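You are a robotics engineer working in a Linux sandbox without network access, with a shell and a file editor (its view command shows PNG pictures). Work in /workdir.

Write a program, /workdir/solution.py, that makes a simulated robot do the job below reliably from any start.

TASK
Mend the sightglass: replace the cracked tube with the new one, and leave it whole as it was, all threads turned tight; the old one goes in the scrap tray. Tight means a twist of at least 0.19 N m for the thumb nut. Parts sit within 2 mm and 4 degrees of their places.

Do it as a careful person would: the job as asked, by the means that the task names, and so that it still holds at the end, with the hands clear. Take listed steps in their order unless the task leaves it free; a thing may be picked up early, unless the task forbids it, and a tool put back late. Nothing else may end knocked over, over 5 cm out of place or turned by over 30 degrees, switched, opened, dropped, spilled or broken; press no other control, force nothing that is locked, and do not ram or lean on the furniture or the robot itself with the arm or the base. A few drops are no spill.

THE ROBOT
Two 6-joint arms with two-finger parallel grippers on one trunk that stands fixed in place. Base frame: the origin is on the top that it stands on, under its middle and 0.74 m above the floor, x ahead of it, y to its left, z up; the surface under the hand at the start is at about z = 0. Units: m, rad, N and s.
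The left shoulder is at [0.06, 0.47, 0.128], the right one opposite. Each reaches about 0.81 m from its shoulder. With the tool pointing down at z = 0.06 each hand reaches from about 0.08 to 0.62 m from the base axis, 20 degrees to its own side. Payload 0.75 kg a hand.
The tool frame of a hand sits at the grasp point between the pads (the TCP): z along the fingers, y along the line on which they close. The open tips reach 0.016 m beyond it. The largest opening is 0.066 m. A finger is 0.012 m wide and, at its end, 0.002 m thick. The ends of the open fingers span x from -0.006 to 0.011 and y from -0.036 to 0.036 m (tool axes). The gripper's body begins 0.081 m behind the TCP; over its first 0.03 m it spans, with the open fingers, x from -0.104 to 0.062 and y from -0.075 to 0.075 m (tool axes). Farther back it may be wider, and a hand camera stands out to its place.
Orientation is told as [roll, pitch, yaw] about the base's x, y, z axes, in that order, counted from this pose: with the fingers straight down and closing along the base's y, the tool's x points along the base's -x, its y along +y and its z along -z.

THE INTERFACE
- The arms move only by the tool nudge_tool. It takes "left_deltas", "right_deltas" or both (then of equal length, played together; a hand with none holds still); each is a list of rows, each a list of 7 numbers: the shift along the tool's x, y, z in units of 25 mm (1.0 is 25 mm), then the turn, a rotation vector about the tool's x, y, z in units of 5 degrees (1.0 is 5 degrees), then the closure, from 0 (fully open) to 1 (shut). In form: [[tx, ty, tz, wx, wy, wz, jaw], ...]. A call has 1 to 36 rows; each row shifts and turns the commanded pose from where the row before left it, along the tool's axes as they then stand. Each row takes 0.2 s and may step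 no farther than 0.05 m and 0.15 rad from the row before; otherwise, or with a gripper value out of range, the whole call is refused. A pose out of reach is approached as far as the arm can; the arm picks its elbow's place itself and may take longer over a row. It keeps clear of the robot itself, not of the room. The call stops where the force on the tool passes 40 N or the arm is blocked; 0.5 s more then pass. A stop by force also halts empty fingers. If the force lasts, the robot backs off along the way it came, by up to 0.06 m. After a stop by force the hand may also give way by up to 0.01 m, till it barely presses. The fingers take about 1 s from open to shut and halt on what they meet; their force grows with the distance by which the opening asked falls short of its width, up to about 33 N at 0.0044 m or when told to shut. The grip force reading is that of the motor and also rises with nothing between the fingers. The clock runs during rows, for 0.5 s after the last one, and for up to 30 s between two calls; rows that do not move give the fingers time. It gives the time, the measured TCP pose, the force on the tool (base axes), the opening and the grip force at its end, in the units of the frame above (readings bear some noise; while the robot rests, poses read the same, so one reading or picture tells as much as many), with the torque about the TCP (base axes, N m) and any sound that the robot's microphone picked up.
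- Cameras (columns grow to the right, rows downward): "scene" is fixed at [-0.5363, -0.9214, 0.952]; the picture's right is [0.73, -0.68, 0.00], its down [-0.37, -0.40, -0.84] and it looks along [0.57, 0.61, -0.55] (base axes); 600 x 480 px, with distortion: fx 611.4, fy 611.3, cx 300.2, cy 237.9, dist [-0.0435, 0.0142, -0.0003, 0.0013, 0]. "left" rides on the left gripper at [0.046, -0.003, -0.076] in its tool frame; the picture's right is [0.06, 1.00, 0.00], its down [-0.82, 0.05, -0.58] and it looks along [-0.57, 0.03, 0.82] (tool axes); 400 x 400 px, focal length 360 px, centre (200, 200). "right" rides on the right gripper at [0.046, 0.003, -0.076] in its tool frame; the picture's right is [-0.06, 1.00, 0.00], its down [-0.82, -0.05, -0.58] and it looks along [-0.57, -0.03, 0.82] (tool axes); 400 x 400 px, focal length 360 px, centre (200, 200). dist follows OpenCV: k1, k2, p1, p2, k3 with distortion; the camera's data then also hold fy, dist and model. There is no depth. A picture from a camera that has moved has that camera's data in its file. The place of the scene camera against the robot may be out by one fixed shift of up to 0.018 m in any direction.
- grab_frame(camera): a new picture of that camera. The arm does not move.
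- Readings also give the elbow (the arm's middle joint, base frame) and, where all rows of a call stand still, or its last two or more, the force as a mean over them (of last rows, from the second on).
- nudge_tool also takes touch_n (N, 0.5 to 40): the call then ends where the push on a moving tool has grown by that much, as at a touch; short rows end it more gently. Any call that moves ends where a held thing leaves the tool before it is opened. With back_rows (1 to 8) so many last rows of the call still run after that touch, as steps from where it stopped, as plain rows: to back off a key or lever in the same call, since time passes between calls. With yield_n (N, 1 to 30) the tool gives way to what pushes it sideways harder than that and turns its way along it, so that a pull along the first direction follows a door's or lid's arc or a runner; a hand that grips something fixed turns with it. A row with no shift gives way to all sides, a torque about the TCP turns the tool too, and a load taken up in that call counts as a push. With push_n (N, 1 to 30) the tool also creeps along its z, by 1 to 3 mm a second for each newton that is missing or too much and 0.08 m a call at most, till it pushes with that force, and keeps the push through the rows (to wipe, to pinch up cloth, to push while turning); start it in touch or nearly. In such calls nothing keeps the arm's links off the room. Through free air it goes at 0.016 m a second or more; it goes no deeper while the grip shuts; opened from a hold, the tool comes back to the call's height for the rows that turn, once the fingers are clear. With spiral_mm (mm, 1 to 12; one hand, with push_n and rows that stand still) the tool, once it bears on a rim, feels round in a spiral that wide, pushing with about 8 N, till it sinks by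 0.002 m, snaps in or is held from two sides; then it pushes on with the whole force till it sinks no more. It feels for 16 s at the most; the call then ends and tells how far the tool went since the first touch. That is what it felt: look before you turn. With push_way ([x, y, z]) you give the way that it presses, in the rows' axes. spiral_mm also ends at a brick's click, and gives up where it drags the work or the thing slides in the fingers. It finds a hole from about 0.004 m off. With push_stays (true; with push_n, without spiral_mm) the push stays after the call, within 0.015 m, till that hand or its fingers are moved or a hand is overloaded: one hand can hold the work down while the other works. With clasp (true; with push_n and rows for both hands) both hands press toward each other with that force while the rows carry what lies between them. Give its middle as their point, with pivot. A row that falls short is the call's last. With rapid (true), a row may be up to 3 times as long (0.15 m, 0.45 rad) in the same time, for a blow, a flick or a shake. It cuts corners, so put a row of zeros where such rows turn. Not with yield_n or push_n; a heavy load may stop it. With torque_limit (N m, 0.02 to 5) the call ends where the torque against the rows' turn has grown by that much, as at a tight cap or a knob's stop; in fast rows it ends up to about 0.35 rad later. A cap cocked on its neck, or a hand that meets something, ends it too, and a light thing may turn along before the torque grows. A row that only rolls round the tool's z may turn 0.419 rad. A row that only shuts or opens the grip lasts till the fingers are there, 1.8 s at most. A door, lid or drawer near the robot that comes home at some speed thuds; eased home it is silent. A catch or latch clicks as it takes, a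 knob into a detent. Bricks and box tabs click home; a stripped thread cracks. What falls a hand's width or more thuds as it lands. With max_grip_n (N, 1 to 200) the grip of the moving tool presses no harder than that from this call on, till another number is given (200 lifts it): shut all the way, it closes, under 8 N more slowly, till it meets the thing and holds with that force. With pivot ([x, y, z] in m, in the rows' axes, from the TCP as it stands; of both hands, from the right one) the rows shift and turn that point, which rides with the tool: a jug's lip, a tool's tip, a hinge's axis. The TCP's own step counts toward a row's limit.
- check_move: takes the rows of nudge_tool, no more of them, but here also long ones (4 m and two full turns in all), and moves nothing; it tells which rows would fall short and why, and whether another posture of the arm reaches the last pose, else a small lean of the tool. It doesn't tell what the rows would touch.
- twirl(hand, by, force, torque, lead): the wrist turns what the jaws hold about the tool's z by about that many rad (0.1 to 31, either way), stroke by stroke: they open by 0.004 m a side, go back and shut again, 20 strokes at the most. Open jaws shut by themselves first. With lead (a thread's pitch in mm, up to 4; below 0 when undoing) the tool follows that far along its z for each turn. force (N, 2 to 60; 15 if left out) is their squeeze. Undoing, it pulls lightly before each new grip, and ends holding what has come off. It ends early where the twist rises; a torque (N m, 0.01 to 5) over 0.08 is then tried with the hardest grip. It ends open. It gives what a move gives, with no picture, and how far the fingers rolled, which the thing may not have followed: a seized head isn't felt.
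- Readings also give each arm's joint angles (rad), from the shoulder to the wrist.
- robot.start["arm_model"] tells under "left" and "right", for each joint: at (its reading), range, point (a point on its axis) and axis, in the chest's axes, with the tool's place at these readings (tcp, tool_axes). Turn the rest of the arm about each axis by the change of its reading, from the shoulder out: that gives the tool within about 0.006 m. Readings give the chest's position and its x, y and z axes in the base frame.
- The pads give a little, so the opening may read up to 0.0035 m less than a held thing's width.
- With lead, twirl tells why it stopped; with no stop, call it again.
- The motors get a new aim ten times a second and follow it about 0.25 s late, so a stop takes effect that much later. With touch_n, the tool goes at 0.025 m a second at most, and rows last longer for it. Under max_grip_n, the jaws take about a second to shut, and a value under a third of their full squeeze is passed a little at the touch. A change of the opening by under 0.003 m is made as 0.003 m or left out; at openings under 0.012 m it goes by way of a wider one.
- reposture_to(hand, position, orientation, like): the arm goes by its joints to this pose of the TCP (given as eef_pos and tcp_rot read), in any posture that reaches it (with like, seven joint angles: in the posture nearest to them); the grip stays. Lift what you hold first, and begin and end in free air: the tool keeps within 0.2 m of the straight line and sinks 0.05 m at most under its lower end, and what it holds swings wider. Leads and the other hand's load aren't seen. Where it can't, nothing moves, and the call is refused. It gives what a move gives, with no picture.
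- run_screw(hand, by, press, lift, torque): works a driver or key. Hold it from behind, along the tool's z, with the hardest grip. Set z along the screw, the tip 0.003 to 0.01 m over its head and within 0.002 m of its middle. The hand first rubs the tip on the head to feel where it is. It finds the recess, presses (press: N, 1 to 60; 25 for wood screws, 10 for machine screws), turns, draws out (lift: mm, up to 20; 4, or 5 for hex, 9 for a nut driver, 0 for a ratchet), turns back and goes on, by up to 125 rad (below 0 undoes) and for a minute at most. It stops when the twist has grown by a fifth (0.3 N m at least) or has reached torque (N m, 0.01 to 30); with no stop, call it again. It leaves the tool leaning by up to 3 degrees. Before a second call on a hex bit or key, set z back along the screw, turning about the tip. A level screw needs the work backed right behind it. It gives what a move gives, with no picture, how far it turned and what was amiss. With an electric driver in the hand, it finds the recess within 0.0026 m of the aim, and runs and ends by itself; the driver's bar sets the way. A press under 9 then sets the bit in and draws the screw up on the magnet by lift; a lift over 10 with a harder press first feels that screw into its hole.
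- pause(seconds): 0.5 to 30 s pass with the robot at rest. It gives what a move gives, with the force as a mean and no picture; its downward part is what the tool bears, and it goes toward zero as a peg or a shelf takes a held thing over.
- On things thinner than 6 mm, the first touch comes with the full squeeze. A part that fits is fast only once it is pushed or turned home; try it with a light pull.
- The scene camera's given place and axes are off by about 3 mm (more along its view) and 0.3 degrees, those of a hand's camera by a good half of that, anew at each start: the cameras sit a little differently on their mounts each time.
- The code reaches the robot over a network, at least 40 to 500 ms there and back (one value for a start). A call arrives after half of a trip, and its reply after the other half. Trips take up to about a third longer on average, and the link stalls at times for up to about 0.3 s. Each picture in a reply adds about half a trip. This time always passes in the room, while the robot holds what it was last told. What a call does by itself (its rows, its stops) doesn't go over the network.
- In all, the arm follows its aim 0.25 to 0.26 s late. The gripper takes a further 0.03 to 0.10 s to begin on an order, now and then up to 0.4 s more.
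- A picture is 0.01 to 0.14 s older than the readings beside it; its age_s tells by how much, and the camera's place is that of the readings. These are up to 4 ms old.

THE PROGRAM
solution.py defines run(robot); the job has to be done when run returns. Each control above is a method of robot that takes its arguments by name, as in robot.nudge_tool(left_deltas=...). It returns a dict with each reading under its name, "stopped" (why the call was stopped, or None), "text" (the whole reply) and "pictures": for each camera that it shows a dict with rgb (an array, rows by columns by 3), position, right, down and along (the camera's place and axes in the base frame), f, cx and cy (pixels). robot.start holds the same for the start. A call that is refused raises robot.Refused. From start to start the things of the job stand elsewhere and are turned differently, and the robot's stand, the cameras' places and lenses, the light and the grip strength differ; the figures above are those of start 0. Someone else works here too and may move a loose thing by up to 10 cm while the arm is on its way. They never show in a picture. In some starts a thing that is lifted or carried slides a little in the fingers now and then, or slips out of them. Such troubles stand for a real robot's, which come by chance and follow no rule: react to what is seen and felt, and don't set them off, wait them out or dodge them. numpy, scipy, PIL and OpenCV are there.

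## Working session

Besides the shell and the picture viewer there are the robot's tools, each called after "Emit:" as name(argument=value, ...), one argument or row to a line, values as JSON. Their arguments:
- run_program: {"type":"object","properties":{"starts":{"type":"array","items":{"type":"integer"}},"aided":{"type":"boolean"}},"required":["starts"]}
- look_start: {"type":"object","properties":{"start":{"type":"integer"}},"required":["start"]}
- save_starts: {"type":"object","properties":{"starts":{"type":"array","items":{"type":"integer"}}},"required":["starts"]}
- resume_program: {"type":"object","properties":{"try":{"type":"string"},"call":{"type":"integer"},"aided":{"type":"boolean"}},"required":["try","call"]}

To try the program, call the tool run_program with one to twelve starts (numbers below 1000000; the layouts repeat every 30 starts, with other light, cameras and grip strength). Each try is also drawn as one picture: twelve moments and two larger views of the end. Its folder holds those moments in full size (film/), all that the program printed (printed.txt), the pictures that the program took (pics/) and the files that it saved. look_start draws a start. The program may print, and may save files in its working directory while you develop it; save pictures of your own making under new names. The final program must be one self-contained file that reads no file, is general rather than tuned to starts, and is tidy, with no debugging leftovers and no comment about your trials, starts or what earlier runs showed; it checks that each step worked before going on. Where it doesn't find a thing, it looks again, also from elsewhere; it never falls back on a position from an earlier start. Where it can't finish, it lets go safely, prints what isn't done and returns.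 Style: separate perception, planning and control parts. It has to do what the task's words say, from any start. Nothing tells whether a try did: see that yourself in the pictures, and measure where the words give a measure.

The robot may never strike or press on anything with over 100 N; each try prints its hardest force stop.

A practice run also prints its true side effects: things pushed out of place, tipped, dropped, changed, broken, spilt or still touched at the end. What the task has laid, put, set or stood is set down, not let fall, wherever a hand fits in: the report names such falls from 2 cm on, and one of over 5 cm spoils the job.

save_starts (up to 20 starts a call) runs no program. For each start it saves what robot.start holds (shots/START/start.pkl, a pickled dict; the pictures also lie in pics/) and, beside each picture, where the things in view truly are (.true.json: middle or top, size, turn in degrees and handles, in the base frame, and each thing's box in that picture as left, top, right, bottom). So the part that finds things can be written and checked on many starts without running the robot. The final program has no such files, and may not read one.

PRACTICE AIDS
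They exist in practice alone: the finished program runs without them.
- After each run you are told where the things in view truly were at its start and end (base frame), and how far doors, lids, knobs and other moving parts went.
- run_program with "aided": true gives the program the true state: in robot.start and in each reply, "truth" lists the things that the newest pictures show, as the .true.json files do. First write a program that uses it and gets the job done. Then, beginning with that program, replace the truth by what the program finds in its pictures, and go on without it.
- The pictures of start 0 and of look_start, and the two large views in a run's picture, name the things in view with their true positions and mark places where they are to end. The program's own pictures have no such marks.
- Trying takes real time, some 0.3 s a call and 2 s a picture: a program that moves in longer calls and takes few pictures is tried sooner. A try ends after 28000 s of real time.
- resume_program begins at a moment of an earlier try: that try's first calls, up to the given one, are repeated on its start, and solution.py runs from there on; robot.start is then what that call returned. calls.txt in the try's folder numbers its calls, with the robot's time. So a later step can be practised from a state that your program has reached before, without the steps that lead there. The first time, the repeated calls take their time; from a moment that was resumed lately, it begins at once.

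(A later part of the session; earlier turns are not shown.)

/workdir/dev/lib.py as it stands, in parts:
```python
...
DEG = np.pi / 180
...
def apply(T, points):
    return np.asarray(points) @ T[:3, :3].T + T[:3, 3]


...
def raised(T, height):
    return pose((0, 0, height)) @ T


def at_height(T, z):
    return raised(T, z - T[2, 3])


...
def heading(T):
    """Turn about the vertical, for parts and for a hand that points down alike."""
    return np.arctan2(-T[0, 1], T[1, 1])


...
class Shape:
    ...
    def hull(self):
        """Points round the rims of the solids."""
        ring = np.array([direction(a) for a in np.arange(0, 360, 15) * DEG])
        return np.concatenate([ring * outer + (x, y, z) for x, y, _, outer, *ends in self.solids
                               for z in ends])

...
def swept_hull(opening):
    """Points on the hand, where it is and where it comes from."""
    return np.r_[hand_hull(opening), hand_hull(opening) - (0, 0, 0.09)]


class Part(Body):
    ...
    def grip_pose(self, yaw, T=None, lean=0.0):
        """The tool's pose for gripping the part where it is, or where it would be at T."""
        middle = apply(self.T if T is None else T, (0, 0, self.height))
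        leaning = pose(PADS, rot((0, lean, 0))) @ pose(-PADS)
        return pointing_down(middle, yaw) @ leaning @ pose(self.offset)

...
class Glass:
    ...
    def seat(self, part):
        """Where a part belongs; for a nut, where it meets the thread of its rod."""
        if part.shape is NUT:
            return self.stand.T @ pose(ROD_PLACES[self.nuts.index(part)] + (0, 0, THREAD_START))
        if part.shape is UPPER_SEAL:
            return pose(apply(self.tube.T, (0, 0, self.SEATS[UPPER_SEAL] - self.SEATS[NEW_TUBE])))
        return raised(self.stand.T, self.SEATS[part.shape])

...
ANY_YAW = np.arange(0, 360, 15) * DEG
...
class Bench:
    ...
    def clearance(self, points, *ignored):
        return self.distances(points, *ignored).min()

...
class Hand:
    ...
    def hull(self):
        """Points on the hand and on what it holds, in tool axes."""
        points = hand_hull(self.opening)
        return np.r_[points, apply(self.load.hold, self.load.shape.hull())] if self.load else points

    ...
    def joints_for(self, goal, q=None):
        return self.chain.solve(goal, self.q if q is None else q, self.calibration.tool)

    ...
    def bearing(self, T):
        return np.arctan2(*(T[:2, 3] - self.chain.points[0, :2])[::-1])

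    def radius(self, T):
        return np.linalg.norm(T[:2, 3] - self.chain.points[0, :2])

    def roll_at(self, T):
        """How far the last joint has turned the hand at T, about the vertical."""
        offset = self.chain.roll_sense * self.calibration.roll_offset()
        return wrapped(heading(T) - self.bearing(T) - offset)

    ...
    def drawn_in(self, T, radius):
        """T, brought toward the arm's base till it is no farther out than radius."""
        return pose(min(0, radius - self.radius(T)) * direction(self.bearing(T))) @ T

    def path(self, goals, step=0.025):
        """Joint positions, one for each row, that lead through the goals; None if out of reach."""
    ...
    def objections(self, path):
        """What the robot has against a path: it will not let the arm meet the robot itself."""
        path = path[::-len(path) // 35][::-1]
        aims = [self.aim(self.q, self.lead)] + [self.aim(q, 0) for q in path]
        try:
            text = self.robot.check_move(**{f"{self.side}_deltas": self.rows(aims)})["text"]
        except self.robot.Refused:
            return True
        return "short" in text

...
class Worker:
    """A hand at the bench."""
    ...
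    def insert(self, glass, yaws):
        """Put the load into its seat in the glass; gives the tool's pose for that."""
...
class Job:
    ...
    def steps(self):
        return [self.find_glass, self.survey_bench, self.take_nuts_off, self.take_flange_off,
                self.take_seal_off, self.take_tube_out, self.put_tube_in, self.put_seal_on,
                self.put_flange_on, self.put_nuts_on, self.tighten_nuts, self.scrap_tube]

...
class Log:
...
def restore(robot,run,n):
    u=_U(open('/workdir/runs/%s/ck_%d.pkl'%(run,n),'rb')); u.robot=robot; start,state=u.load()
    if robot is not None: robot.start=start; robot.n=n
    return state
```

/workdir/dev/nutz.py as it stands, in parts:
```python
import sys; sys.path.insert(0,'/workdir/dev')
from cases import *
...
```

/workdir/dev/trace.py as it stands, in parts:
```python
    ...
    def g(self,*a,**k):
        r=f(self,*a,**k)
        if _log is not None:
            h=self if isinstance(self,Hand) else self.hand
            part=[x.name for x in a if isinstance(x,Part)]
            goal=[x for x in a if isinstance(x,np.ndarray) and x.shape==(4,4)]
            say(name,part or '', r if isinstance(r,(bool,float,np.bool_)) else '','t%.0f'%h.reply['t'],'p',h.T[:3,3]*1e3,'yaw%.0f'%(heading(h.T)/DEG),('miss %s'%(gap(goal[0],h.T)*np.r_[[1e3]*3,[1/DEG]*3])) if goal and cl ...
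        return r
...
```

```bash
cd /workdir && cat > dev/replay.py <<'E'
# replay(run,ck): offline job at a checkpoint, fed from the run's log
import sys,os; sys.path.insert(0,'/workdir/dev')
import lib; from lib import *
class Fake:
    class Refused(Exception): pass
    start={}
def replay(run,ck):
    os.makedirs('/tmp/rp',exist_ok=True); os.chdir('/tmp/rp')
    robot=Log(Fake(),(run,10**6)); robot.note=lambda *a:None
    job,k=restore(robot,run,ck); return robot,job,job.steps()[k]
E
cat > /tmp/t.py <<'E'
import sys; sys.path.insert(0,'/workdir/dev')
from replay import *
robot,job,step=replay('075_start196',466)
try: step()
except Unfinished as e: print(e,robot.n)
w=job.left; h=w.hand; g=job.glass; nut=h.load; seat=g.seat(nut); c=h.chain
for yaw in ANY_YAW[::3]:
    T=nut.grip_pose(yaw,seat); R=raised(T,.06)
    q=h.joints_for(R,np.r_[c.swing_sense*h.bearing(R),0,1.5,0,1.64,c.roll_sense*h.roll_at(R)])
    print(round(yaw/DEG),'%.2f %.3f'%(h.roll_at(T),w.bench.clearance(apply(T,swept_hull(.036)),nut,g.tube,g.flange,g.upper_seal)),q is not None and np.round(np.minimum(q-c.low,c.high-q),2))
print(h.radius(seat),c.low,c.high)
robot,job,step=replay('075_start198',853)
w=job.right; h=w.hand
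_t=Worker.travel
def t(self,goal):
    try: _t(self,goal); print('ok',goal[:3,3].round(3),robot.n)
    except Unreachable: print('no way',goal[:3,3].round(3),round(heading(goal)/DEG),'from',self.hand.T[:3,3].round(3),round(heading(self.hand.T)/DEG),robot.n); raise
Worker.travel=t
try: step()
except Unfinished as e: print(e,robot.n)
print(h.q.round(2),'room',w.bench.clearance(apply(h.T,h.hull())))
for T in [h.drawn_in(at_height(h.T,.2),.28),h.drawn_in(h.T,.28)]: print(h.path([T],.05) is not None)
print([x[2].get('text','')[:160] for x in robot.old[878:883] if x[0]=='check_move'][:2])
E
python3 /tmp/t.py 2>&1 | cut -c1-260 | head -40
```

```text
the left hand has no room to get there 598
0 1.39 0.018 [1.67 0.56 0.46 3.05 0.19 1.67]
45 2.17 0.018 [1.67 0.56 0.46 3.05 0.19 0.88]
90 2.96 0.018 [1.67 0.56 0.46 3.05 0.19 0.1 ]
135 -2.54 0.018 [1.67 0.56 0.46 3.05 0.19 0.51]
180 -1.75 0.018 [1.67 0.56 0.47 3.05 0.19 1.3 ]
225 -0.97 0.018 [1.67 0.56 0.47 3.05 0.19 2.08]
270 -0.18 0.018 [1.67 0.56 0.46 3.05 0.19 2.87]
315 0.60 0.018 [1.67 0.56 0.46 3.05 0.19 2.45]
0.5048159866704314 [-3.05 -1.82  0.03 -3.05 -1.83 -3.05] [3.05 1.22 3.11 3.05 2.2  3.05]
ok [ 0.1  -0.03  0.28] 856
ok [ 0.17 -0.    0.24] 859
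ok [0.05 0.01 0.24] 862
no way [ 0.11 -0.01  0.2 ] 84 from [0.05 0.01 0.23] 56 863
no way [0.2  0.03 0.24] 136 from [0.05 0.01 0.23] 56 863
no way [ 0.15 -0.08  0.26] 99 from [0.05 0.01 0.23] 56 863
no way [ 0.06 -0.06  0.22] 70 from [0.05 0.01 0.23] 56 863
no way [0.03 0.04 0.24] 33 from [0.05 0.01 0.23] 56 863
no way [ 0.18 -0.13  0.26] 30 from [0.05 0.01 0.23] 57 864
no way [ 0.18 -0.28  0.26] 30 from [0.05 0.01 0.23] 57 865
no way [ 0.06 -0.16  0.26] 60 from [0.05 0.01 0.23] 57 866
no way [ 0.33 -0.13  0.26] 30 from [0.05 0.01 0.23] 57 867
no way [0.18 0.02 0.26] 30 from [0.05 0.01 0.23] 57 868
no way [ 0.06 -0.31  0.26] 60 from [0.05 0.01 0.23] 57 869
no way [ 0.32 -0.23  0.26] 0 from [0.05 0.01 0.23] 57 870
no way [ 0.06 -0.01  0.26] 60 from [0.05 0.01 0.23] 57 871
no way [ 0.17 -0.38  0.26] 0 from [0.05 0.01 0.23] 57 872
no way [ 0.   -0.16  0.26] 120 from [0.05 0.01 0.23] 57 873
no way [-0.04 -0.32  0.26] 90 from [0.05 0.01 0.23] 57 874
no way [ 0.32 -0.38  0.26] 0 from [0.05 0.01 0.23] 57 875
no way [ 0.04 -0.43  0.26] 150 from [0.05 0.01 0.23] 57 876
no way [ 0.18 -0.49  0.26] -30 from [0.05 0.01 0.23] 57 877
no way [-0.15 -0.16  0.26] 120 from [0.05 0.01 0.23] 57 878
no way [-0.15 -0.31  0.26] 120 from [0.05 0.01 0.23] 57 879
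no way [ 0.33 -0.49  0.26] -30 from [0.05 0.01 0.23] 57 880
no way [-0.1  -0.38  0.26] 180 from [0.05 0.01 0.23] 57 881
no way [ 0.21 -0.6   0.26] -60 from [0.05 0.01 0.23] 57 882
no way [ 0.36 -0.6   0.26] -60 from [0.05 0.01 0.23] 57 883
the scrap tray is not to be found 883
[1.57 0.47 0.89 0.07 1.77 0.65] room 0.0010478863562425646
```

```bash
cd /workdir && wc -l src/*.py && cat src/20_parts.py
```

```text
  200 src/10_geometry.py
  210 src/20_parts.py
  258 src/30_perception.py
  222 src/35_finding.py
  163 src/40_planning.py
  375 src/50_arm.py
  425 src/60_skills.py
  275 src/70_job.py
 2128 total


# --------------------------------------------------------------------------------------
# The parts. Each has its origin in the middle of its foot.
# --------------------------------------------------------------------------------------

THIRDS = np.arange(3) * 120 * DEG
ROD_PLACES = [0.044 * direction(angle) for angle in THIRDS]
NUT_SEAT, THREAD_START, ROD_TOP, PITCH = 0.146, 0.152, 0.160, 0.001
TRAY_FLOOR = 0.004


def polygon(corners, contrast=0):
    return Shape(lines=[(corners[k - 1], corners[k], contrast) for k in range(len(corners))])


def box(half_x, half_y, top):
    corners = [(x * half_x, y * half_y, top) for x, y in ((1, 1), (-1, 1), (-1, -1), (1, -1))]
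    block = np.r_[np.eye(3), -np.eye(3)[:2]], np.array([half_x, half_y, top, half_x, half_y])
    return polygon(corners) + Shape(blocks=[block])


def nut_shape():
    knob, stem, foot, neck, top = 0.0125, 0.0075, 0.009, 0.0225, 0.036
    return Shape([(0, 0, 0, 0.012, neck, top), (0, 0, 0, stem, 0, neck), (0, 0, 0, foot, 0, 0.003)],
                 [(0, 0, 0.012, top, 1), (0, 0, knob, neck, 1), (0, 0, foot, 0.002, 0)],
                 [(0, 0, knob, 0.024, 0.035, 1), (0, 0, stem, 0.004, neck, 0)])


def flange_shape():
    bore, lip, rim = 0.0173, 0.0252, 0.0539
    return Shape([(0, 0, bore, rim, 0.005, 0.011), (0, 0, bore, 0.0193, 0.011, 0.030),
                  (0, 0, bore, lip, 0.030, 0.0337)],
                 [(0, 0, rim, 0.011, 0), (0, 0, rim, 0.005, 0), (0, 0, lip, 0.0337, 0),
                  (0, 0, bore, 0.0337, 1)]
                 + [(x, y, 0.0034, 0.011, 0) for x, y, _ in ROD_PLACES])


def stand_shape():
    rim, rod, shelf = 0.0539, 0.0029, 0.0594
    rods = Shape([(x, y, 0, rod, shelf, ROD_TOP) for x, y, _ in ROD_PLACES],
                 [(x, y, rod, ROD_TOP - 0.0003, 0) for x, y, _ in ROD_PLACES],
                 [(x, y, rod, shelf, ROD_TOP, 0) for x, y, _ in ROD_PLACES])
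    return rods + box(0.0601, 0.0697, 0.006) + Shape(
        [(0, 0, 0, rim, 0.0535, shelf), (0, 0, 0, 0.02, 0, 0.0535)], [(0, 0, rim, shelf, 0)])


def seal_shape():
    hole, skirt, outer, lid, top = 0.0179, 0.0225, 0.025, 0.008, 0.011
    return Shape([(0, 0, skirt, outer, 0, top), (0, 0, hole, outer, lid, top)],
                 [(0, 0, outer, top, 0), (0, 0, outer, 0, 0), (0, 0, hole, top, 0),
                  (0, 0, hole, lid, 0)])


def tube_shape(clear):
    inner, outer, top = 0.0183, 0.0219, 0.0755
    rings = [(0, 0, outer, z, BLUE_LINE) for z in (0.0147, 0.038, 0.0623)]
    mouth = [(0, 0, inner, top, 0)]
    return Shape([(0, 0, inner, outer, 0, top)],
                 [(0, 0, outer, top, 0), (0, 0, outer, 0, 0)] + (rings if clear else mouth),
                 [(0, 0, outer, 0, top, 0)], opaque=not clear)


def leaflet_shape():
    half, front, ridge, top = 0.21, -0.096, 0.055, 0.265
    face = np.array([0, -top, ridge - front]) / np.hypot(top, ridge - front)
    normals = np.array([face, (1, 0, 0), (-1, 0, 0), (0, 1, 0), (0, 0, 1)])
    corners = [(-half, front, 0.004), (half, front, 0.004), (half, ridge, top), (-half, ridge, top)]
    offsets = np.array([face @ corners[0], half, half, -front, top])
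    return polygon(corners) + Shape(blocks=[(normals, offsets)])


NUT, FLANGE, STAND = nut_shape(), flange_shape(), stand_shape()
NEW_TUBE, OLD_TUBE = tube_shape(True), tube_shape(False)
UPPER_SEAL, LOWER_SEAL = seal_shape(), Shape([(0, 0, 0.0225, 0.025, 0, 0.011)])
TRAY, LEAFLET = box(0.0746, 0.0597, 0.036), leaflet_shape()
MAST = Shape([(0, 0, 0, 0.047, 0, 0.05), (0, 0, 0, 0.033, 0, 0.11)]
             + [(0.023 - z / 3, 0, 0, 0.025, z, z + 0.05) for z in np.arange(0.11, 0.5, 0.05)])
BELL = Shape([(0, 0, 0, 0.032, 0, 0.032)])
ARM_BASE = Shape([(0, 0, 0, 0.10, 0, 0.02), (0, 0, 0, 0.062, 0, 0.18)])

# How a part lies that has toppled: its top toward x, and the place to grip it over the origin.
ON_ITS_SIDE = {shape: pose((0, 0, z), rot((0, angle * DEG, 0))) @ pose((0, 0, -grip))
               for shape, z, angle, grip in ((NUT, 0.0135, 81, 0.029), (NEW_TUBE, 0.022, 90, 0.038),
                                             (OLD_TUBE, 0.022, 90, 0.038))}

# The outline of one finger as its camera sees it, in tool axes, from its gripping face.
FINGER = np.array([[17.3, 23.8, -30.0], [8.2, 3.1, 16.5], [8.2, 0.0, 16.5],
                   [-1.5, 0.0, 16.5], [-21.7, 5.7, -40.0]]) * MM
FINGER_TIP = 0.0165
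PADS = np.array([0, 0, FINGER_TIP / 2])
JAW_TRAVEL = 0.066


def finger_outlines(opening):
    return [FINGER * (1, side, 1) + (0, side * opening / 2, 0) for side in (-1, 1)]


def fingers_shape(opening):
    return Shape(lines=[(outline[k], outline[k + 1], 0)
                        for outline in finger_outlines(opening) for k in (0, 2, 3)])


def hand_hull(opening):
    """Points on the fingers and under the gripper's body, in tool axes."""
    tip = np.linspace((8, 3, 16), (-2, 3, 16), 5)
    root = np.linspace((25, 45, -81), (-36, 45, -81), 5)
    finger = np.linspace(tip, root, 12).reshape(-1, 3) * MM + (0, opening / 2, 0)
    return np.concatenate([finger, finger * (1, -1, 1),
                           grid((-0.021, 0, -0.081), (0.083, 0.075), 0.015),
                           grid((-0.025, 0, -0.115), (0.105, 0.075), 0.03)])


def swept_hull(opening):
    """Points on the hand, where it is and where it comes from."""
    return np.r_[hand_hull(opening), hand_hull(opening) - (0, 0, 0.09)]


class Part(Body):
    """A thing that the hands handle, with the way it is gripped.

    The TCP stands height above its foot and offset from its axis, in tool axes. The jaws
    come down with the given opening and read width when they hold it.
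    """

    GRIPS = {NUT: (0.039, (0, 0, 0), 0.036, 0.0245),
             FLANGE: (0.036, (0, 0, 0), 0.066, 0.0483),
             NEW_TUBE: (0.075, (0, 0, 0), 0.058, 0.0427),
             OLD_TUBE: (0.075, (0, 0, 0), 0.056, 0.0427),
             UPPER_SEAL: (0.023, (-0.0033, 0.0215, 0), 0.022, 0.007)}

    def __init__(self, name, shape, T):
        super().__init__(shape, T)
        self.name = name
        self.height, self.offset, self.opening, self.width = self.GRIPS[shape]
        self.hold = None

    @property
    def toppled(self):
        return tilt(self.T) > 45 * DEG

    def settle_at(self, T):
        """Take on the pose T, or one that looks the same and is turned less from the last."""
        if tilt(T) < 45 * DEG:
            alike = [T @ upright(0, 0, 0, turn) for turn in THIRDS]
        else:
            side = ON_ITS_SIDE[self.shape]
            turns = [0] if self.shape is NUT else [0, np.pi]
            alike = [T @ inverse(side) @ upright(0, 0, 0, turn) @ side for turn in turns]
        self.T = min(alike, key=lambda T: np.linalg.norm(gap(self.T, T)[3:]))

    def same_turn(self, T):
        """The heading of the hand for holding the part at T just as it last held it."""
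        return heading(T @ inverse(self.hold))

    def grip_pose(self, yaw, T=None, lean=0.0):
        """The tool's pose for gripping the part where it is, or where it would be at T."""
        middle = apply(self.T if T is None else T, (0, 0, self.height))
        leaning = pose(PADS, rot((0, lean, 0))) @ pose(-PADS)
        return pointing_down(middle, yaw) @ leaning @ pose(self.offset)

    def side_grips(self, T, grips):
        """The tool's poses for gripping the part on its side at T, for each turn and lean."""
        side = ON_ITS_SIDE[self.shape]
        middle = apply(T, (0, 0, -side[0, 3] / side[0, 2]))
        return [pointing_down(middle, heading(T) + turn) @ pose(axes=rot((0, lean, 0)))
                @ pose(-PADS) for turn, lean in grips]

    def held_pose(self, yaw, T):
        """The tool's pose, turned to yaw, that holds the part upright at T."""
        tool = inverse(self.hold)
        return upright(*T[:3, 3], yaw - heading(tool)) @ tool


class Glass:
    """The sight glass and the parts that sit in it."""

    SEATS = {OLD_TUBE: 0.061, NEW_TUBE: 0.061, UPPER_SEAL: 0.129, FLANGE: 0.136}

    def __init__(self, stand, tube=OLD_TUBE):
        self.stand = Body(STAND, stand)
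        self.lower_seal = Body(LOWER_SEAL, raised(stand, 0.058))
        self.tube = Part("cracked tube", tube, raised(stand, self.SEATS[tube]))
        self.upper_seal = Part("upper seal", UPPER_SEAL, raised(stand, self.SEATS[UPPER_SEAL]))
        self.flange = Part("top flange", FLANGE, raised(stand, self.SEATS[FLANGE]))
        self.nuts = [Part("thumb nut", NUT, stand @ pose(place + (0, 0, NUT_SEAT)))
                     for place in ROD_PLACES]
        self.rod_yaws = heading(stand) + THIRDS
        self.seated = [self.tube, self.upper_seal, self.flange, *self.nuts]

    def seat(self, part):
        """Where a part belongs; for a nut, where it meets the thread of its rod."""
        if part.shape is NUT:
            return self.stand.T @ pose(ROD_PLACES[self.nuts.index(part)] + (0, 0, THREAD_START))
        if part.shape is UPPER_SEAL:
            return pose(apply(self.tube.T, (0, 0, self.SEATS[UPPER_SEAL] - self.SEATS[NEW_TUBE])))
        return raised(self.stand.T, self.SEATS[part.shape])

    def home(self, part):
        """Where a part is to end."""
        return at_height(self.seat(part), NUT_SEAT) if part.shape is NUT else self.seat(part)

    def bodies(self):
        return [self.stand, self.lower_seal, *self.seated]

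    def remove(self, part):
        self.seated.remove(part)

    def add(self, part):
        self.seated.append(part)
```

```bash
cd /workdir && cat src/40_planning.py
```

```text
# --------------------------------------------------------------------------------------
# Planning: room for the hands, routes, grips and places to put things
# --------------------------------------------------------------------------------------

ANY_YAW = np.arange(0, 360, 15) * DEG
CARRYING_HEIGHT = 0.095

# Grips for a part on its side: the hand's turn from the part's heading, and its lean.
STRAIGHT = [(0, 0), (np.pi, 0)]
LEANING = [(0, 35 * DEG), (np.pi, -55 * DEG)]


class Unfinished(Exception):
    """A step that could not be done."""


class Unreachable(Unfinished):
    """A pose that the hand cannot get to."""


class Bench:
    """What stands where."""

    def __init__(self, hands):
        self.things = [Body(MAST, np.eye(4))]
        self.things += [Body(ARM_BASE, upright(*hand.chain.points[0, :2])) for hand in hands]
        self.bare_within = None

    def without(self, *things):
        return [thing for thing in self.things if thing not in things]

    def distances(self, points, *ignored):
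        return np.min([thing.shape.distance(apply(inverse(thing.T), points))
                       for thing in self.without(*ignored)], axis=0)

    def clearance(self, points, *ignored):
        return self.distances(points, *ignored).min()

    def rule_out(self, spot):
        """Put nothing at this spot any more."""
        self.bare_within[np.linalg.norm(TABLE[:, :2] - spot[:2, 3], axis=1) < 0.035] = 0

    def free_places(self, part, centre, reach, step):
        """Places round centre where a part could stand without being in another thing."""
        places = grid(centre * (1, 1, 0), reach, step)
        return places[self.distances(places + (0, 0, 2 * MM), part) > 0.008]


def routes(bench, hand, goal):
    """Ways to goal that lead over all that is in the way: the direct one, then detours."""
    hull = hand.hull()

    def room(T):
        return bench.clearance(apply(T, hull), hand.load)

    def lowest(T):
        z = CARRYING_HEIGHT + T[2, 3] - apply(T, hull)[:, 2].min()
        while z < 0.33 and room(at_height(T, z)) < 0.014:
            z += 0.006
        return z

    for radius in (np.inf, 0.3, 0.24, 0.18):
        stations = [hand.T]
        for corner in (hand.drawn_in(hand.T, radius), hand.drawn_in(goal, radius), goal):
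            corner = at_height(corner, hand.T[2, 3])
            if np.abs(gap(stations[-1], corner)).max() > 1e-4:
                stations += hand.stations(stations[-1], corner, 0.022, 0.13)
        needs = ndimage.maximum_filter1d([lowest(T) for T in stations], 3)
        needs[0], needs[-1] = max(needs[0], hand.T[2, 3]), max(needs[-1], goal[2, 3])
        rising, falling = np.maximum.accumulate(needs), np.maximum.accumulate(needs[::-1])[::-1]
        apart = np.abs(np.subtract.outer(*[np.arange(len(needs))] * 2))
        heights = (np.minimum(rising, falling) - 0.015 * apart).max(1)
        way = [at_height(T, z) for T, z in zip(stations, heights)]
        if min(map(room, way)) > min(0.01, room(way[0]), room(way[-1])) - 2 * MM:
            yield way + [goal]


def possible(bench, hand, T, hull, ignored, rise, room=0.0):
    """Whether the hand has that much room at T, and can be lifted from there by rise.

    The arms keep off their outer sides, where no camera has looked.
    """
    outward = hand.bearing(T) * np.sign(hand.chain.points[0, 1])
    return (outward < 45 * DEG and abs(hand.roll_at(T)) < 2.7
            and bench.clearance(apply(T, hull), *ignored) > room and hand.reaches(raised(T, rise)))


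def best_pose(bench, hand, poses, hull, ignored=(), rise=0.0, liked=None, work=np.eye(4)):
    """The pose with enough room, in line with the work, and near the liked or present heading."""
    def merit(T):
        if liked is None:
            turn = hand.roll_at(T) - hand.roll_at(hand.T)
        else:
            turn = wrapped(heading(T) - liked)
        return (min(bench.clearance(apply(T, hull), *ignored), 0.025)
                - 0.002 * abs(turn) - 0.06 * tilt(inverse(work) @ T))

    poses = sorted(poses, key=merit, reverse=True)
    for margin in (0.02, 0.005):
        for T in poses:
            if possible(bench, hand, T, hull, ignored, rise) and hand.keeps_clear(T, margin):
                return T
    raise Unreachable(f"the {hand.side} hand has no room to get there")


def table_grips(part):
    """The poses for gripping a part on the table: straight down, or leaning for more reach."""
    if part.toppled:
        return part.side_grips(part.T, STRAIGHT if part.shape is OLD_TUBE else LEANING + STRAIGHT)
    yaws = heading(part.T) + THIRDS if part.shape is FLANGE else ANY_YAW
    return [part.grip_pose(yaw, lean=lean * DEG) for lean in (0, -15, -30, 20) for yaw in yaws]


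def placings(bench, hand, spot):
    """The poses for standing the load at a spot; what is held crosswise is laid there instead.

    Unless it is the cracked tube, it is laid so that a leaning hand can take it and stand it up.
    """
    part = hand.load
    if tilt(part.hold) < 65 * DEG:
        return [part.held_pose(yaw, spot) for yaw in ANY_YAW]
    rests = [spot @ upright(0, 0, 0, yaw) @ ON_ITS_SIDE[part.shape] for yaw in ANY_YAW]
    hull = swept_hull(part.opening)
    return [rest @ inverse(part.hold) for rest in rests if part.shape is OLD_TUBE
            or any(possible(bench, hand, T, hull, [part], CARRYING_HEIGHT, 0.01)
                   for T in part.side_grips(rest, LEANING))]


def vantage(bench, hand, place, height):
    """A pose from which the hand's camera has a free view of a place on the table."""
    place = place * (1, 1, 0)
    poses = [pointing_down(place + (0, 0, height) - 0.35 * height * direction(yaw), yaw)
             for yaw in ANY_YAW[::2]]
    screens = [(thing.shape, inverse(thing.T)) for thing in bench.things
               if thing.shape.distance(apply(inverse(thing.T), [place])) > 0.01]
    poses = [T for T in poses if not any(
        shape.hides(apply(back, [place]), (back @ T @ hand.calibration.mount)[:3, 3])
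        for shape, back in screens)]
    return best_pose(bench, hand, poses, hand.hull())


def parking_spot(bench, giver, taker, part, near):
    """A bare place close to near, where one hand can put the part down and one can take it."""
    hull, fingers = part.shape.hull(), hand_hull(JAW_TRAVEL)
    places = TABLE[bench.bare_within > np.hypot(*hull[:, :2].T).max() + 0.012]
    places = sorted(places, key=lambda place: np.linalg.norm(place[:2] - near[:2]))

    def has_room(hand, spot, leans, room):
        grips = (part.grip_pose(yaw, spot, lean) for lean in leans for yaw in ANY_YAW[::2])
        return sum(possible(bench, hand, T, fingers, [part], CARRYING_HEIGHT + 0.015, room / 2)
                   for T in grips) > 60 * room

    for room, nearest, farthest, leans in ((0.05, 0.22, 0.52, [0]), (0.03, 0.21, 0.53, [0]),
                                           (0.015, 0.18, 0.54, [0]),
                                           (0.015, 0.18, 0.6, [-15 * DEG, -30 * DEG])):
        for spot in map(pose, places):
            if (nearest < giver.radius(spot) < 0.54 and nearest < taker.radius(spot) < farthest
                    and bench.clearance(apply(spot, hull), part) > room
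                    and has_room(giver, spot, [0], room) and has_room(taker, spot, leans, room)):
                return spot
    raise Unfinished(f"there is no free place for the {part.name}")
```

```bash
cd /workdir && cat src/50_arm.py
```

```text
# --------------------------------------------------------------------------------------
# Control: the arm's kinematics, its calibration and friction-aware motion
# --------------------------------------------------------------------------------------

class Dropped(Exception):
    """The hand has lost what it held."""


class Chain:
    """Nominal kinematics of one arm, from the robot's own description."""

    def __init__(self, model, chest):
        self.used = [k for k, axis in enumerate(model["axis"]) if np.linalg.norm(axis) > 0.5]
        axes = np.array(model["axis"])[self.used]
        self.axes = axes / np.linalg.norm(axes, axis=1)[:, None]
        self.points = np.array(model["point"])[self.used] + chest
        self.home = np.array(model["at"])[self.used]
        self.low, self.high = np.array(model["range"])[self.used].T
        self.tool = pose(np.add(model["tcp"], chest), orthonormal(model["tool_axes"]).T)
        self.swing_sense, self.roll_sense = np.sign(self.axes[[0, 5], 2])

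    def frames(self, q):
        T, axes, points = np.eye(4), [], []
        for axis, point, angle in zip(self.axes, self.points, q - self.home):
            axes.append(T[:3, :3] @ axis)
            points.append(apply(T, point))
            R = rot(axis * angle)
            T = T @ pose(point - R @ point, R)
        return T @ self.tool, np.array(axes), np.array(points)

    def forward(self, q):
        return self.frames(q)[0]

    def solve(self, goal, q, forward=None):
        """Joint angles near q that put the tool at goal, or None."""
        for _ in range(40):
            T, axes, points = self.frames(q)
            miss = gap(forward(q) if forward else T, goal)
            if np.abs(miss).max() < 1e-5:
                return q if np.all((q > self.low) & (q < self.high)) else None
            J = np.c_[np.cross(axes, T[:3, 3] - points), axes].T
            step = J.T @ np.linalg.solve(J @ J.T + 1e-6 * np.eye(6), miss)
            q = q + step * min(1.0, 0.4 / np.abs(step).max())
        return None


class Calibration:
    """Where the camera truly is at given joint readings, learnt from views of the stand.

    The unknowns are an offset for each joint, the sag of shoulder and elbow under their
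    load, the camera's seat on the hand, and the place of the stand.
    """

    PRIOR = np.r_[np.array([1.2, 0.8, 0.8, 2.5, 2.5, 3.5]) * DEG, 0.02, 0.02,
                  [1.0 * MM] * 3, [0.2 * DEG] * 3, 0.012, 0.012, 1.5 * DEG]
    SCATTER = spread(0.35 * MM, 0.1 * DEG)

    def __init__(self, chain, mount):
        self.chain, self.mount = chain, mount
        self.restart(np.eye(4))

    def restart(self, stand):
        self.stand_guess = np.r_[stand[:2, 3], heading(stand)]
        self.anchor = None
        self.x = np.zeros(len(self.PRIOR))
        self.sightings = []

    def own_camera(self, q, x):
        v = x * self.PRIOR
        points = self.chain.frames(q)[2]
        levers = np.linalg.norm(points[4, :2] - points[1:3, :2], axis=1) - (0.37, 0.3)
        offsets = v[:6] + np.r_[0, v[6:8] * levers, 0, 0, 0]
        return self.chain.forward(q + offsets) @ displaced(self.mount, v[8:14])

    def camera(self, q):
        """The camera's pose; with an anchor, in the frame in which the stand is there."""
        T = self.own_camera(q, self.x)
        return T if self.anchor is None else self.anchor @ inverse(self.own_stand(self.x)) @ T

    def roll_offset(self):
        return self.x[5] * self.PRIOR[5]

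    def tool(self, q):
        return self.camera(q) @ inverse(self.mount)

    def own_stand(self, x):
        place = self.stand_guess + (x * self.PRIOR)[14:]
        return upright(place[0], place[1], 0, place[2])

    def stand(self):
        return self.own_stand(self.x) if self.anchor is None else self.anchor

    def add(self, q, view):
        """Take in a view whose pose was fitted to the stand."""
        stand = self.stand()
        turn = np.kron(np.eye(2), stand[:3, :3])
        covariance = np.linalg.inv(turn.T @ view.information @ turn + np.eye(6))
        weight = np.linalg.inv(np.linalg.cholesky(covariance + np.diag(self.SCATTER ** 2)))
        self.sightings.append((q, inverse(stand) @ view.T, weight))
        trust = np.ones(len(self.sightings))
        for _ in range(3):
            self.x = least_squares(lambda x: np.r_[x, (self.misses(x) * trust[:, None]).ravel()],
                                   self.x, rounds=1)[0]
            trust = (1 + (self.misses(self.x) ** 2).sum(1) / 20) ** -0.5

    def misses(self, x):
        back = inverse(self.own_stand(x))
        return np.array([weight @ gap(seen, back @ self.own_camera(q, x))
                         for q, seen, weight in self.sightings])


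class Hand:
    """One arm with its gripper and camera, commanded in true poses.

    A joint stands still until its aim leads it by the width of its friction band, so the
    aims that are sent lead each joint by that much in the way that it has to go.
    """

    BAND = np.array([2.5, 17.0, 6.5, 2.5, 4.5, 4.0]) * MM
    SLACK = np.array([0.6, 1.5, 1.0, 2.0, 2.0, 3.0]) * MM
    SAG = np.array([0.0, 8.0, 0.0, 0.0, 0.0, 0.0]) * MM
    STIFFNESS = np.array([80.0, 85.0, 130.0, 15.0, 35.0, 10.0])
    DRAG = 4.0
    TORQUE_BIAS = np.array([0.0, 0.4, 0.15, 0.0, 0.0, 0.0])

    def __init__(self, robot, side):
        self.robot, self.side = robot, side
        start = robot.start
        self.chain = Chain(start["arm_model"][side], np.array(start["chest position"]))
        self.jaw = 0.0
        self.note(start)
        self.lead = np.zeros(6)
        self.pressing = False
        self.load = None
        picture = start["pictures"][side]
        self.given_mount = inverse(self.read_pose()) @ camera_pose(picture)
        self.calibration = Calibration(self.chain, self.given_mount)

    # ---- readings

    def note(self, reply):
        self.reply = reply
        q = np.array(self.reading("joint angles"))[self.chain.used]
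        finer = self.chain.solve(self.read_pose(), q)
        self.q = finer if finer is not None and np.abs(finer - q).max() < 0.02 else q
        return reply

    def reading(self, name):
        return self.reply[f"{self.side}_{name}"]

    def read_pose(self):
        R = Rotation.from_euler("xyz", self.reading("tcp_rot")).as_matrix()
        return pose(self.reading("eef_pos"), R @ FINGERS_DOWN)

    @property
    def T(self):
        return self.calibration.tool(self.q)

    @property
    def opening(self):
        return self.reading("width")

    @property
    def force(self):
        return self.reply.get(f"{self.side}_mean force", self.reading("contact_force"))

    def hull(self):
        """Points on the hand and on what it holds, in tool axes."""
        points = hand_hull(self.opening)
        return np.r_[points, apply(self.load.hold, self.load.shape.hull())] if self.load else points

    def felt_lead(self):
        """How far each joint's aim leads it, judged by the motors' torque."""
        _, axes, points = self.chain.frames(self.q)
        torque = np.r_[np.cross(axes[:3], points[4] - points[:3]) @ self.force,
                       axes[3:] @ self.reading("ft_torque")]
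        return (self.TORQUE_BIAS - torque) / self.STIFFNESS

    # ---- pictures

    def picture(self):
        return self.robot.grab_frame(camera=self.side)["pictures"][self.side]

    def view(self, picture=None, spread=None):
        view = View(picture or self.picture(), self.calibration.camera(self.q), spread)
        view.mask_fingers(self.T, self.opening)
        if self.load:
            self.load.T = self.T @ self.load.hold
        return view

    def find_mount(self, picture):
        """Learn the camera's seat on the hand from the fingers in a picture."""
        view = View(picture, self.given_mount, spread(1.6 * MM, 0.17 * DEG))
        fingers = [Body(fingers_shape(self.opening), np.eye(4))]
        align_roughly(view, fingers, view, 30, scales=(0.94, 0.97, 1.0, 1.03, 1.06))
        fit([view], fingers, anchors={view: self.given_mount})
        self.calibration.mount = view.T
        return fingers[0].support

    # ---- motion

    def joints_for(self, goal, q=None):
        return self.chain.solve(goal, self.q if q is None else q, self.calibration.tool)

    def aim(self, q, lead):
        return self.chain.forward(q + lead - self.SAG)

    def rows(self, aims):
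        rows = []
        for a, b in zip(aims, aims[1:]):
            step = inverse(a) @ b
            rows.append([*(step[:3, 3] / 0.025).tolist(),
                         *(rotvec(step[:3, :3]) / (5 * DEG)).tolist(), float(self.jaw)])
        return rows

    def send(self, rows, **options):
        """Play rows; False if they were stopped or fell short."""
        reply = self.note(self.robot.nudge_tool(**{f"{self.side}_deltas": rows}, **options))
        done = not reply["stopped"] and "out of reach" not in reply["text"]
        if not done:
            self.lead, self.pressing = self.felt_lead(), False
        if self.load and (self.opening < self.load.width / 3 or "left the tool" in reply["text"]):
            self.load = None
            raise Dropped
        return done

    def still(self, count):
        return [[0, 0, 0, 0, 0, 0, self.jaw]] * count

    def follow(self, path, rest=0, **options):
        """Go through joint positions, one for each row; False if the move was stopped."""
        q, lead = self.q, self.lead if self.pressing else np.clip(self.lead, -self.BAND, self.BAND)
        self.pressing = False
        needed = np.abs(np.array(path) - q).max(0) > self.SLACK
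        aims = [self.aim(q, lead)]
        for target in path:
            lead = np.where(needed, np.sign(target - q) * self.BAND, lead - (target - q))
            q = target
            last, step = aims[-1], gap(aims[-1], self.aim(q, lead))
            n = int(max(np.linalg.norm(step[:3]) / 0.049, np.linalg.norm(step[3:]) / 0.149)) + 1
            aims += [displaced(last, step * (k + 1) / n) for k in range(n)]
        rows = self.rows(aims) + self.still(rest)
        for k in range(0, len(rows), 36):
            if not self.send(rows[k:k + 36], **options):
                return False
        self.lead = lead + q - self.q
        return True

    def bearing(self, T):
        return np.arctan2(*(T[:2, 3] - self.chain.points[0, :2])[::-1])

    def radius(self, T):
        return np.linalg.norm(T[:2, 3] - self.chain.points[0, :2])

    def roll_at(self, T):
        """How far the last joint has turned the hand at T, about the vertical."""
        offset = self.chain.roll_sense * self.calibration.roll_offset()
        return wrapped(heading(T) - self.bearing(T) - offset)

    def stations(self, start, goal, step, turn):
        """Poses from start to goal, round the arm's base and the way that the wrist can turn."""
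        base = self.chain.points[0] * (1, 1, 0)
        swing = wrapped(self.bearing(goal) - self.bearing(start))
        spin = self.roll_at(goal) - self.roll_at(start)
        swung = pose(base, rot((0, 0, -swing))) @ pose(-base) @ goal
        way = gap(start, displaced(swung, np.r_[0, 0, 0, 0, 0, -spin]))
        length = np.hypot(np.linalg.norm(way[:3]), swing * self.radius(start))
        angle = np.hypot(spin + swing, np.linalg.norm(way[3:]))
        n = int(np.ceil(max(length / step, angle / turn, 1)))
        return [pose(base, rot((0, 0, swing * f))) @ pose(-base)
                @ displaced(displaced(start, way * f), np.r_[0, 0, 0, 0, 0, spin * f])
                for f in np.arange(1, n + 1) / n]

    def drawn_in(self, T, radius):
        """T, brought toward the arm's base till it is no farther out than radius."""
        return pose(min(0, radius - self.radius(T)) * direction(self.bearing(T))) @ T

    def path(self, goals, step=0.025):
        """Joint positions, one for each row, that lead through the goals; None if out of reach."""
        start, q, path = self.T, self.q, []
        for goal in goals:
            for T in self.stations(start, goal, step, 0.131):
                q = self.joints_for(T, q)
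                if q is None:
                    return None
                path.append(q)
            start = goal
        return path

    def through(self, goals, step=0.025, **options):
        path = self.path(goals, step)
        if path is None:
            raise Unreachable(f"the {self.side} hand cannot reach that far")
        return self.follow(path, **options)

    def move(self, goal, step=0.025, **options):
        return self.through([goal], step, **options)

    def reaches(self, T):
        """Whether the tool can stand at T with some room to spare in every joint."""
        chain = self.chain
        q = self.joints_for(T, np.r_[chain.swing_sense * self.bearing(T), 0.0, 1.5, 0.0, 1.64,
                                     chain.roll_sense * self.roll_at(T)])
        return q is not None and np.all(np.minimum(q - chain.low, chain.high - q) > 0.2)

    def objections(self, path):
        """What the robot has against a path: it will not let the arm meet the robot itself."""
        path = path[::-len(path) // 35][::-1]
        aims = [self.aim(self.q, self.lead)] + [self.aim(q, 0) for q in path]
        try:
            text = self.robot.check_move(**{f"{self.side}_deltas": self.rows(aims)})["text"]
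        except self.robot.Refused:
            return True
        return "short" in text

    def keeps_clear(self, T, margin):
        """Whether the tool can go down to T, and by margin beyond, without meeting the robot."""
        above = [self.drawn_in(at_height(end, max(0.2, T[2, 3])), 0.28) for end in (self.T, T)]
        beyond = raised(self.drawn_in(T, self.radius(T) - margin / 2), -margin)
        path = self.path([*above, at_height(T, above[1][2, 3]), T, beyond], 0.05)
        return path is not None and not self.objections(path)

    def relax(self):
        """Take the aim back to where the arm is, so that it presses on nothing."""
        lead = self.lead if self.pressing else np.clip(self.lead, -self.BAND, self.BAND)
        self.lead, self.pressing = np.zeros(6), False
        self.send(self.rows([self.aim(self.q, lead), self.aim(self.q, self.lead)]))

    def roll(self, angle, step=0.415, rest=0, **options):
        """Turn the last joint to angle; False if the turn was stopped."""
        by = angle - self.q[5]
        n = int(np.ceil(abs(by) / step))
        rows = [[0, 0, 0, 0, 0, float(-by / n / (5 * DEG)), self.jaw]] * n
        return self.send(self.still(1) + rows + self.still(rest), **options)

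    def descend(self, goal, within=0.6 * MM):
        """Come down on goal in stages, so that the joints keep their way while they correct.

        False if something is in the way.
        """
        stages = [raised(goal, height * MM) for height in (14, 7, 3)]
        for stage in [T for T in stages if T[2, 3] < self.T[2, 3] - MM] + [goal]:
            if not self.move(stage, step=0.008, rest=3) or self.push() > 12:
                return False
        for _ in range(5):
            miss = gap(self.T, goal)
            level = abs(miss[2]) < 1.2 * MM
            if level and np.linalg.norm(miss[:2]) < within:
                break
            aim = at_height(goal, self.T[2, 3]) if level else goal
            if not self.move(aim, rest=3) or self.push() > 12:
                return False
        return True

    def push(self):
        """The force with which the hand bears down, once it has been moving down."""
        return self.force[2] - self.DRAG

    def press(self, goal, force, step=1.5 * MM):
        """Go down in short steps till the hand bears force (True) or is at goal (False)."""
        z = self.T[2, 3]
        while self.T[2, 3] > goal[2, 3] and z > goal[2, 3] - 8 * MM:
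            z -= step
            self.move(at_height(goal, z), rest=2)
            self.pressing = True
            if self.push() > force:
                return True
        return False

    def grip(self, opening, **options):
        self.jaw = float(np.clip(1 - opening / JAW_TRAVEL, 0, 1))
        self.send([[0, 0, 0, 0, 0, 0, self.jaw]] * 2, **options)
        return self.opening
```

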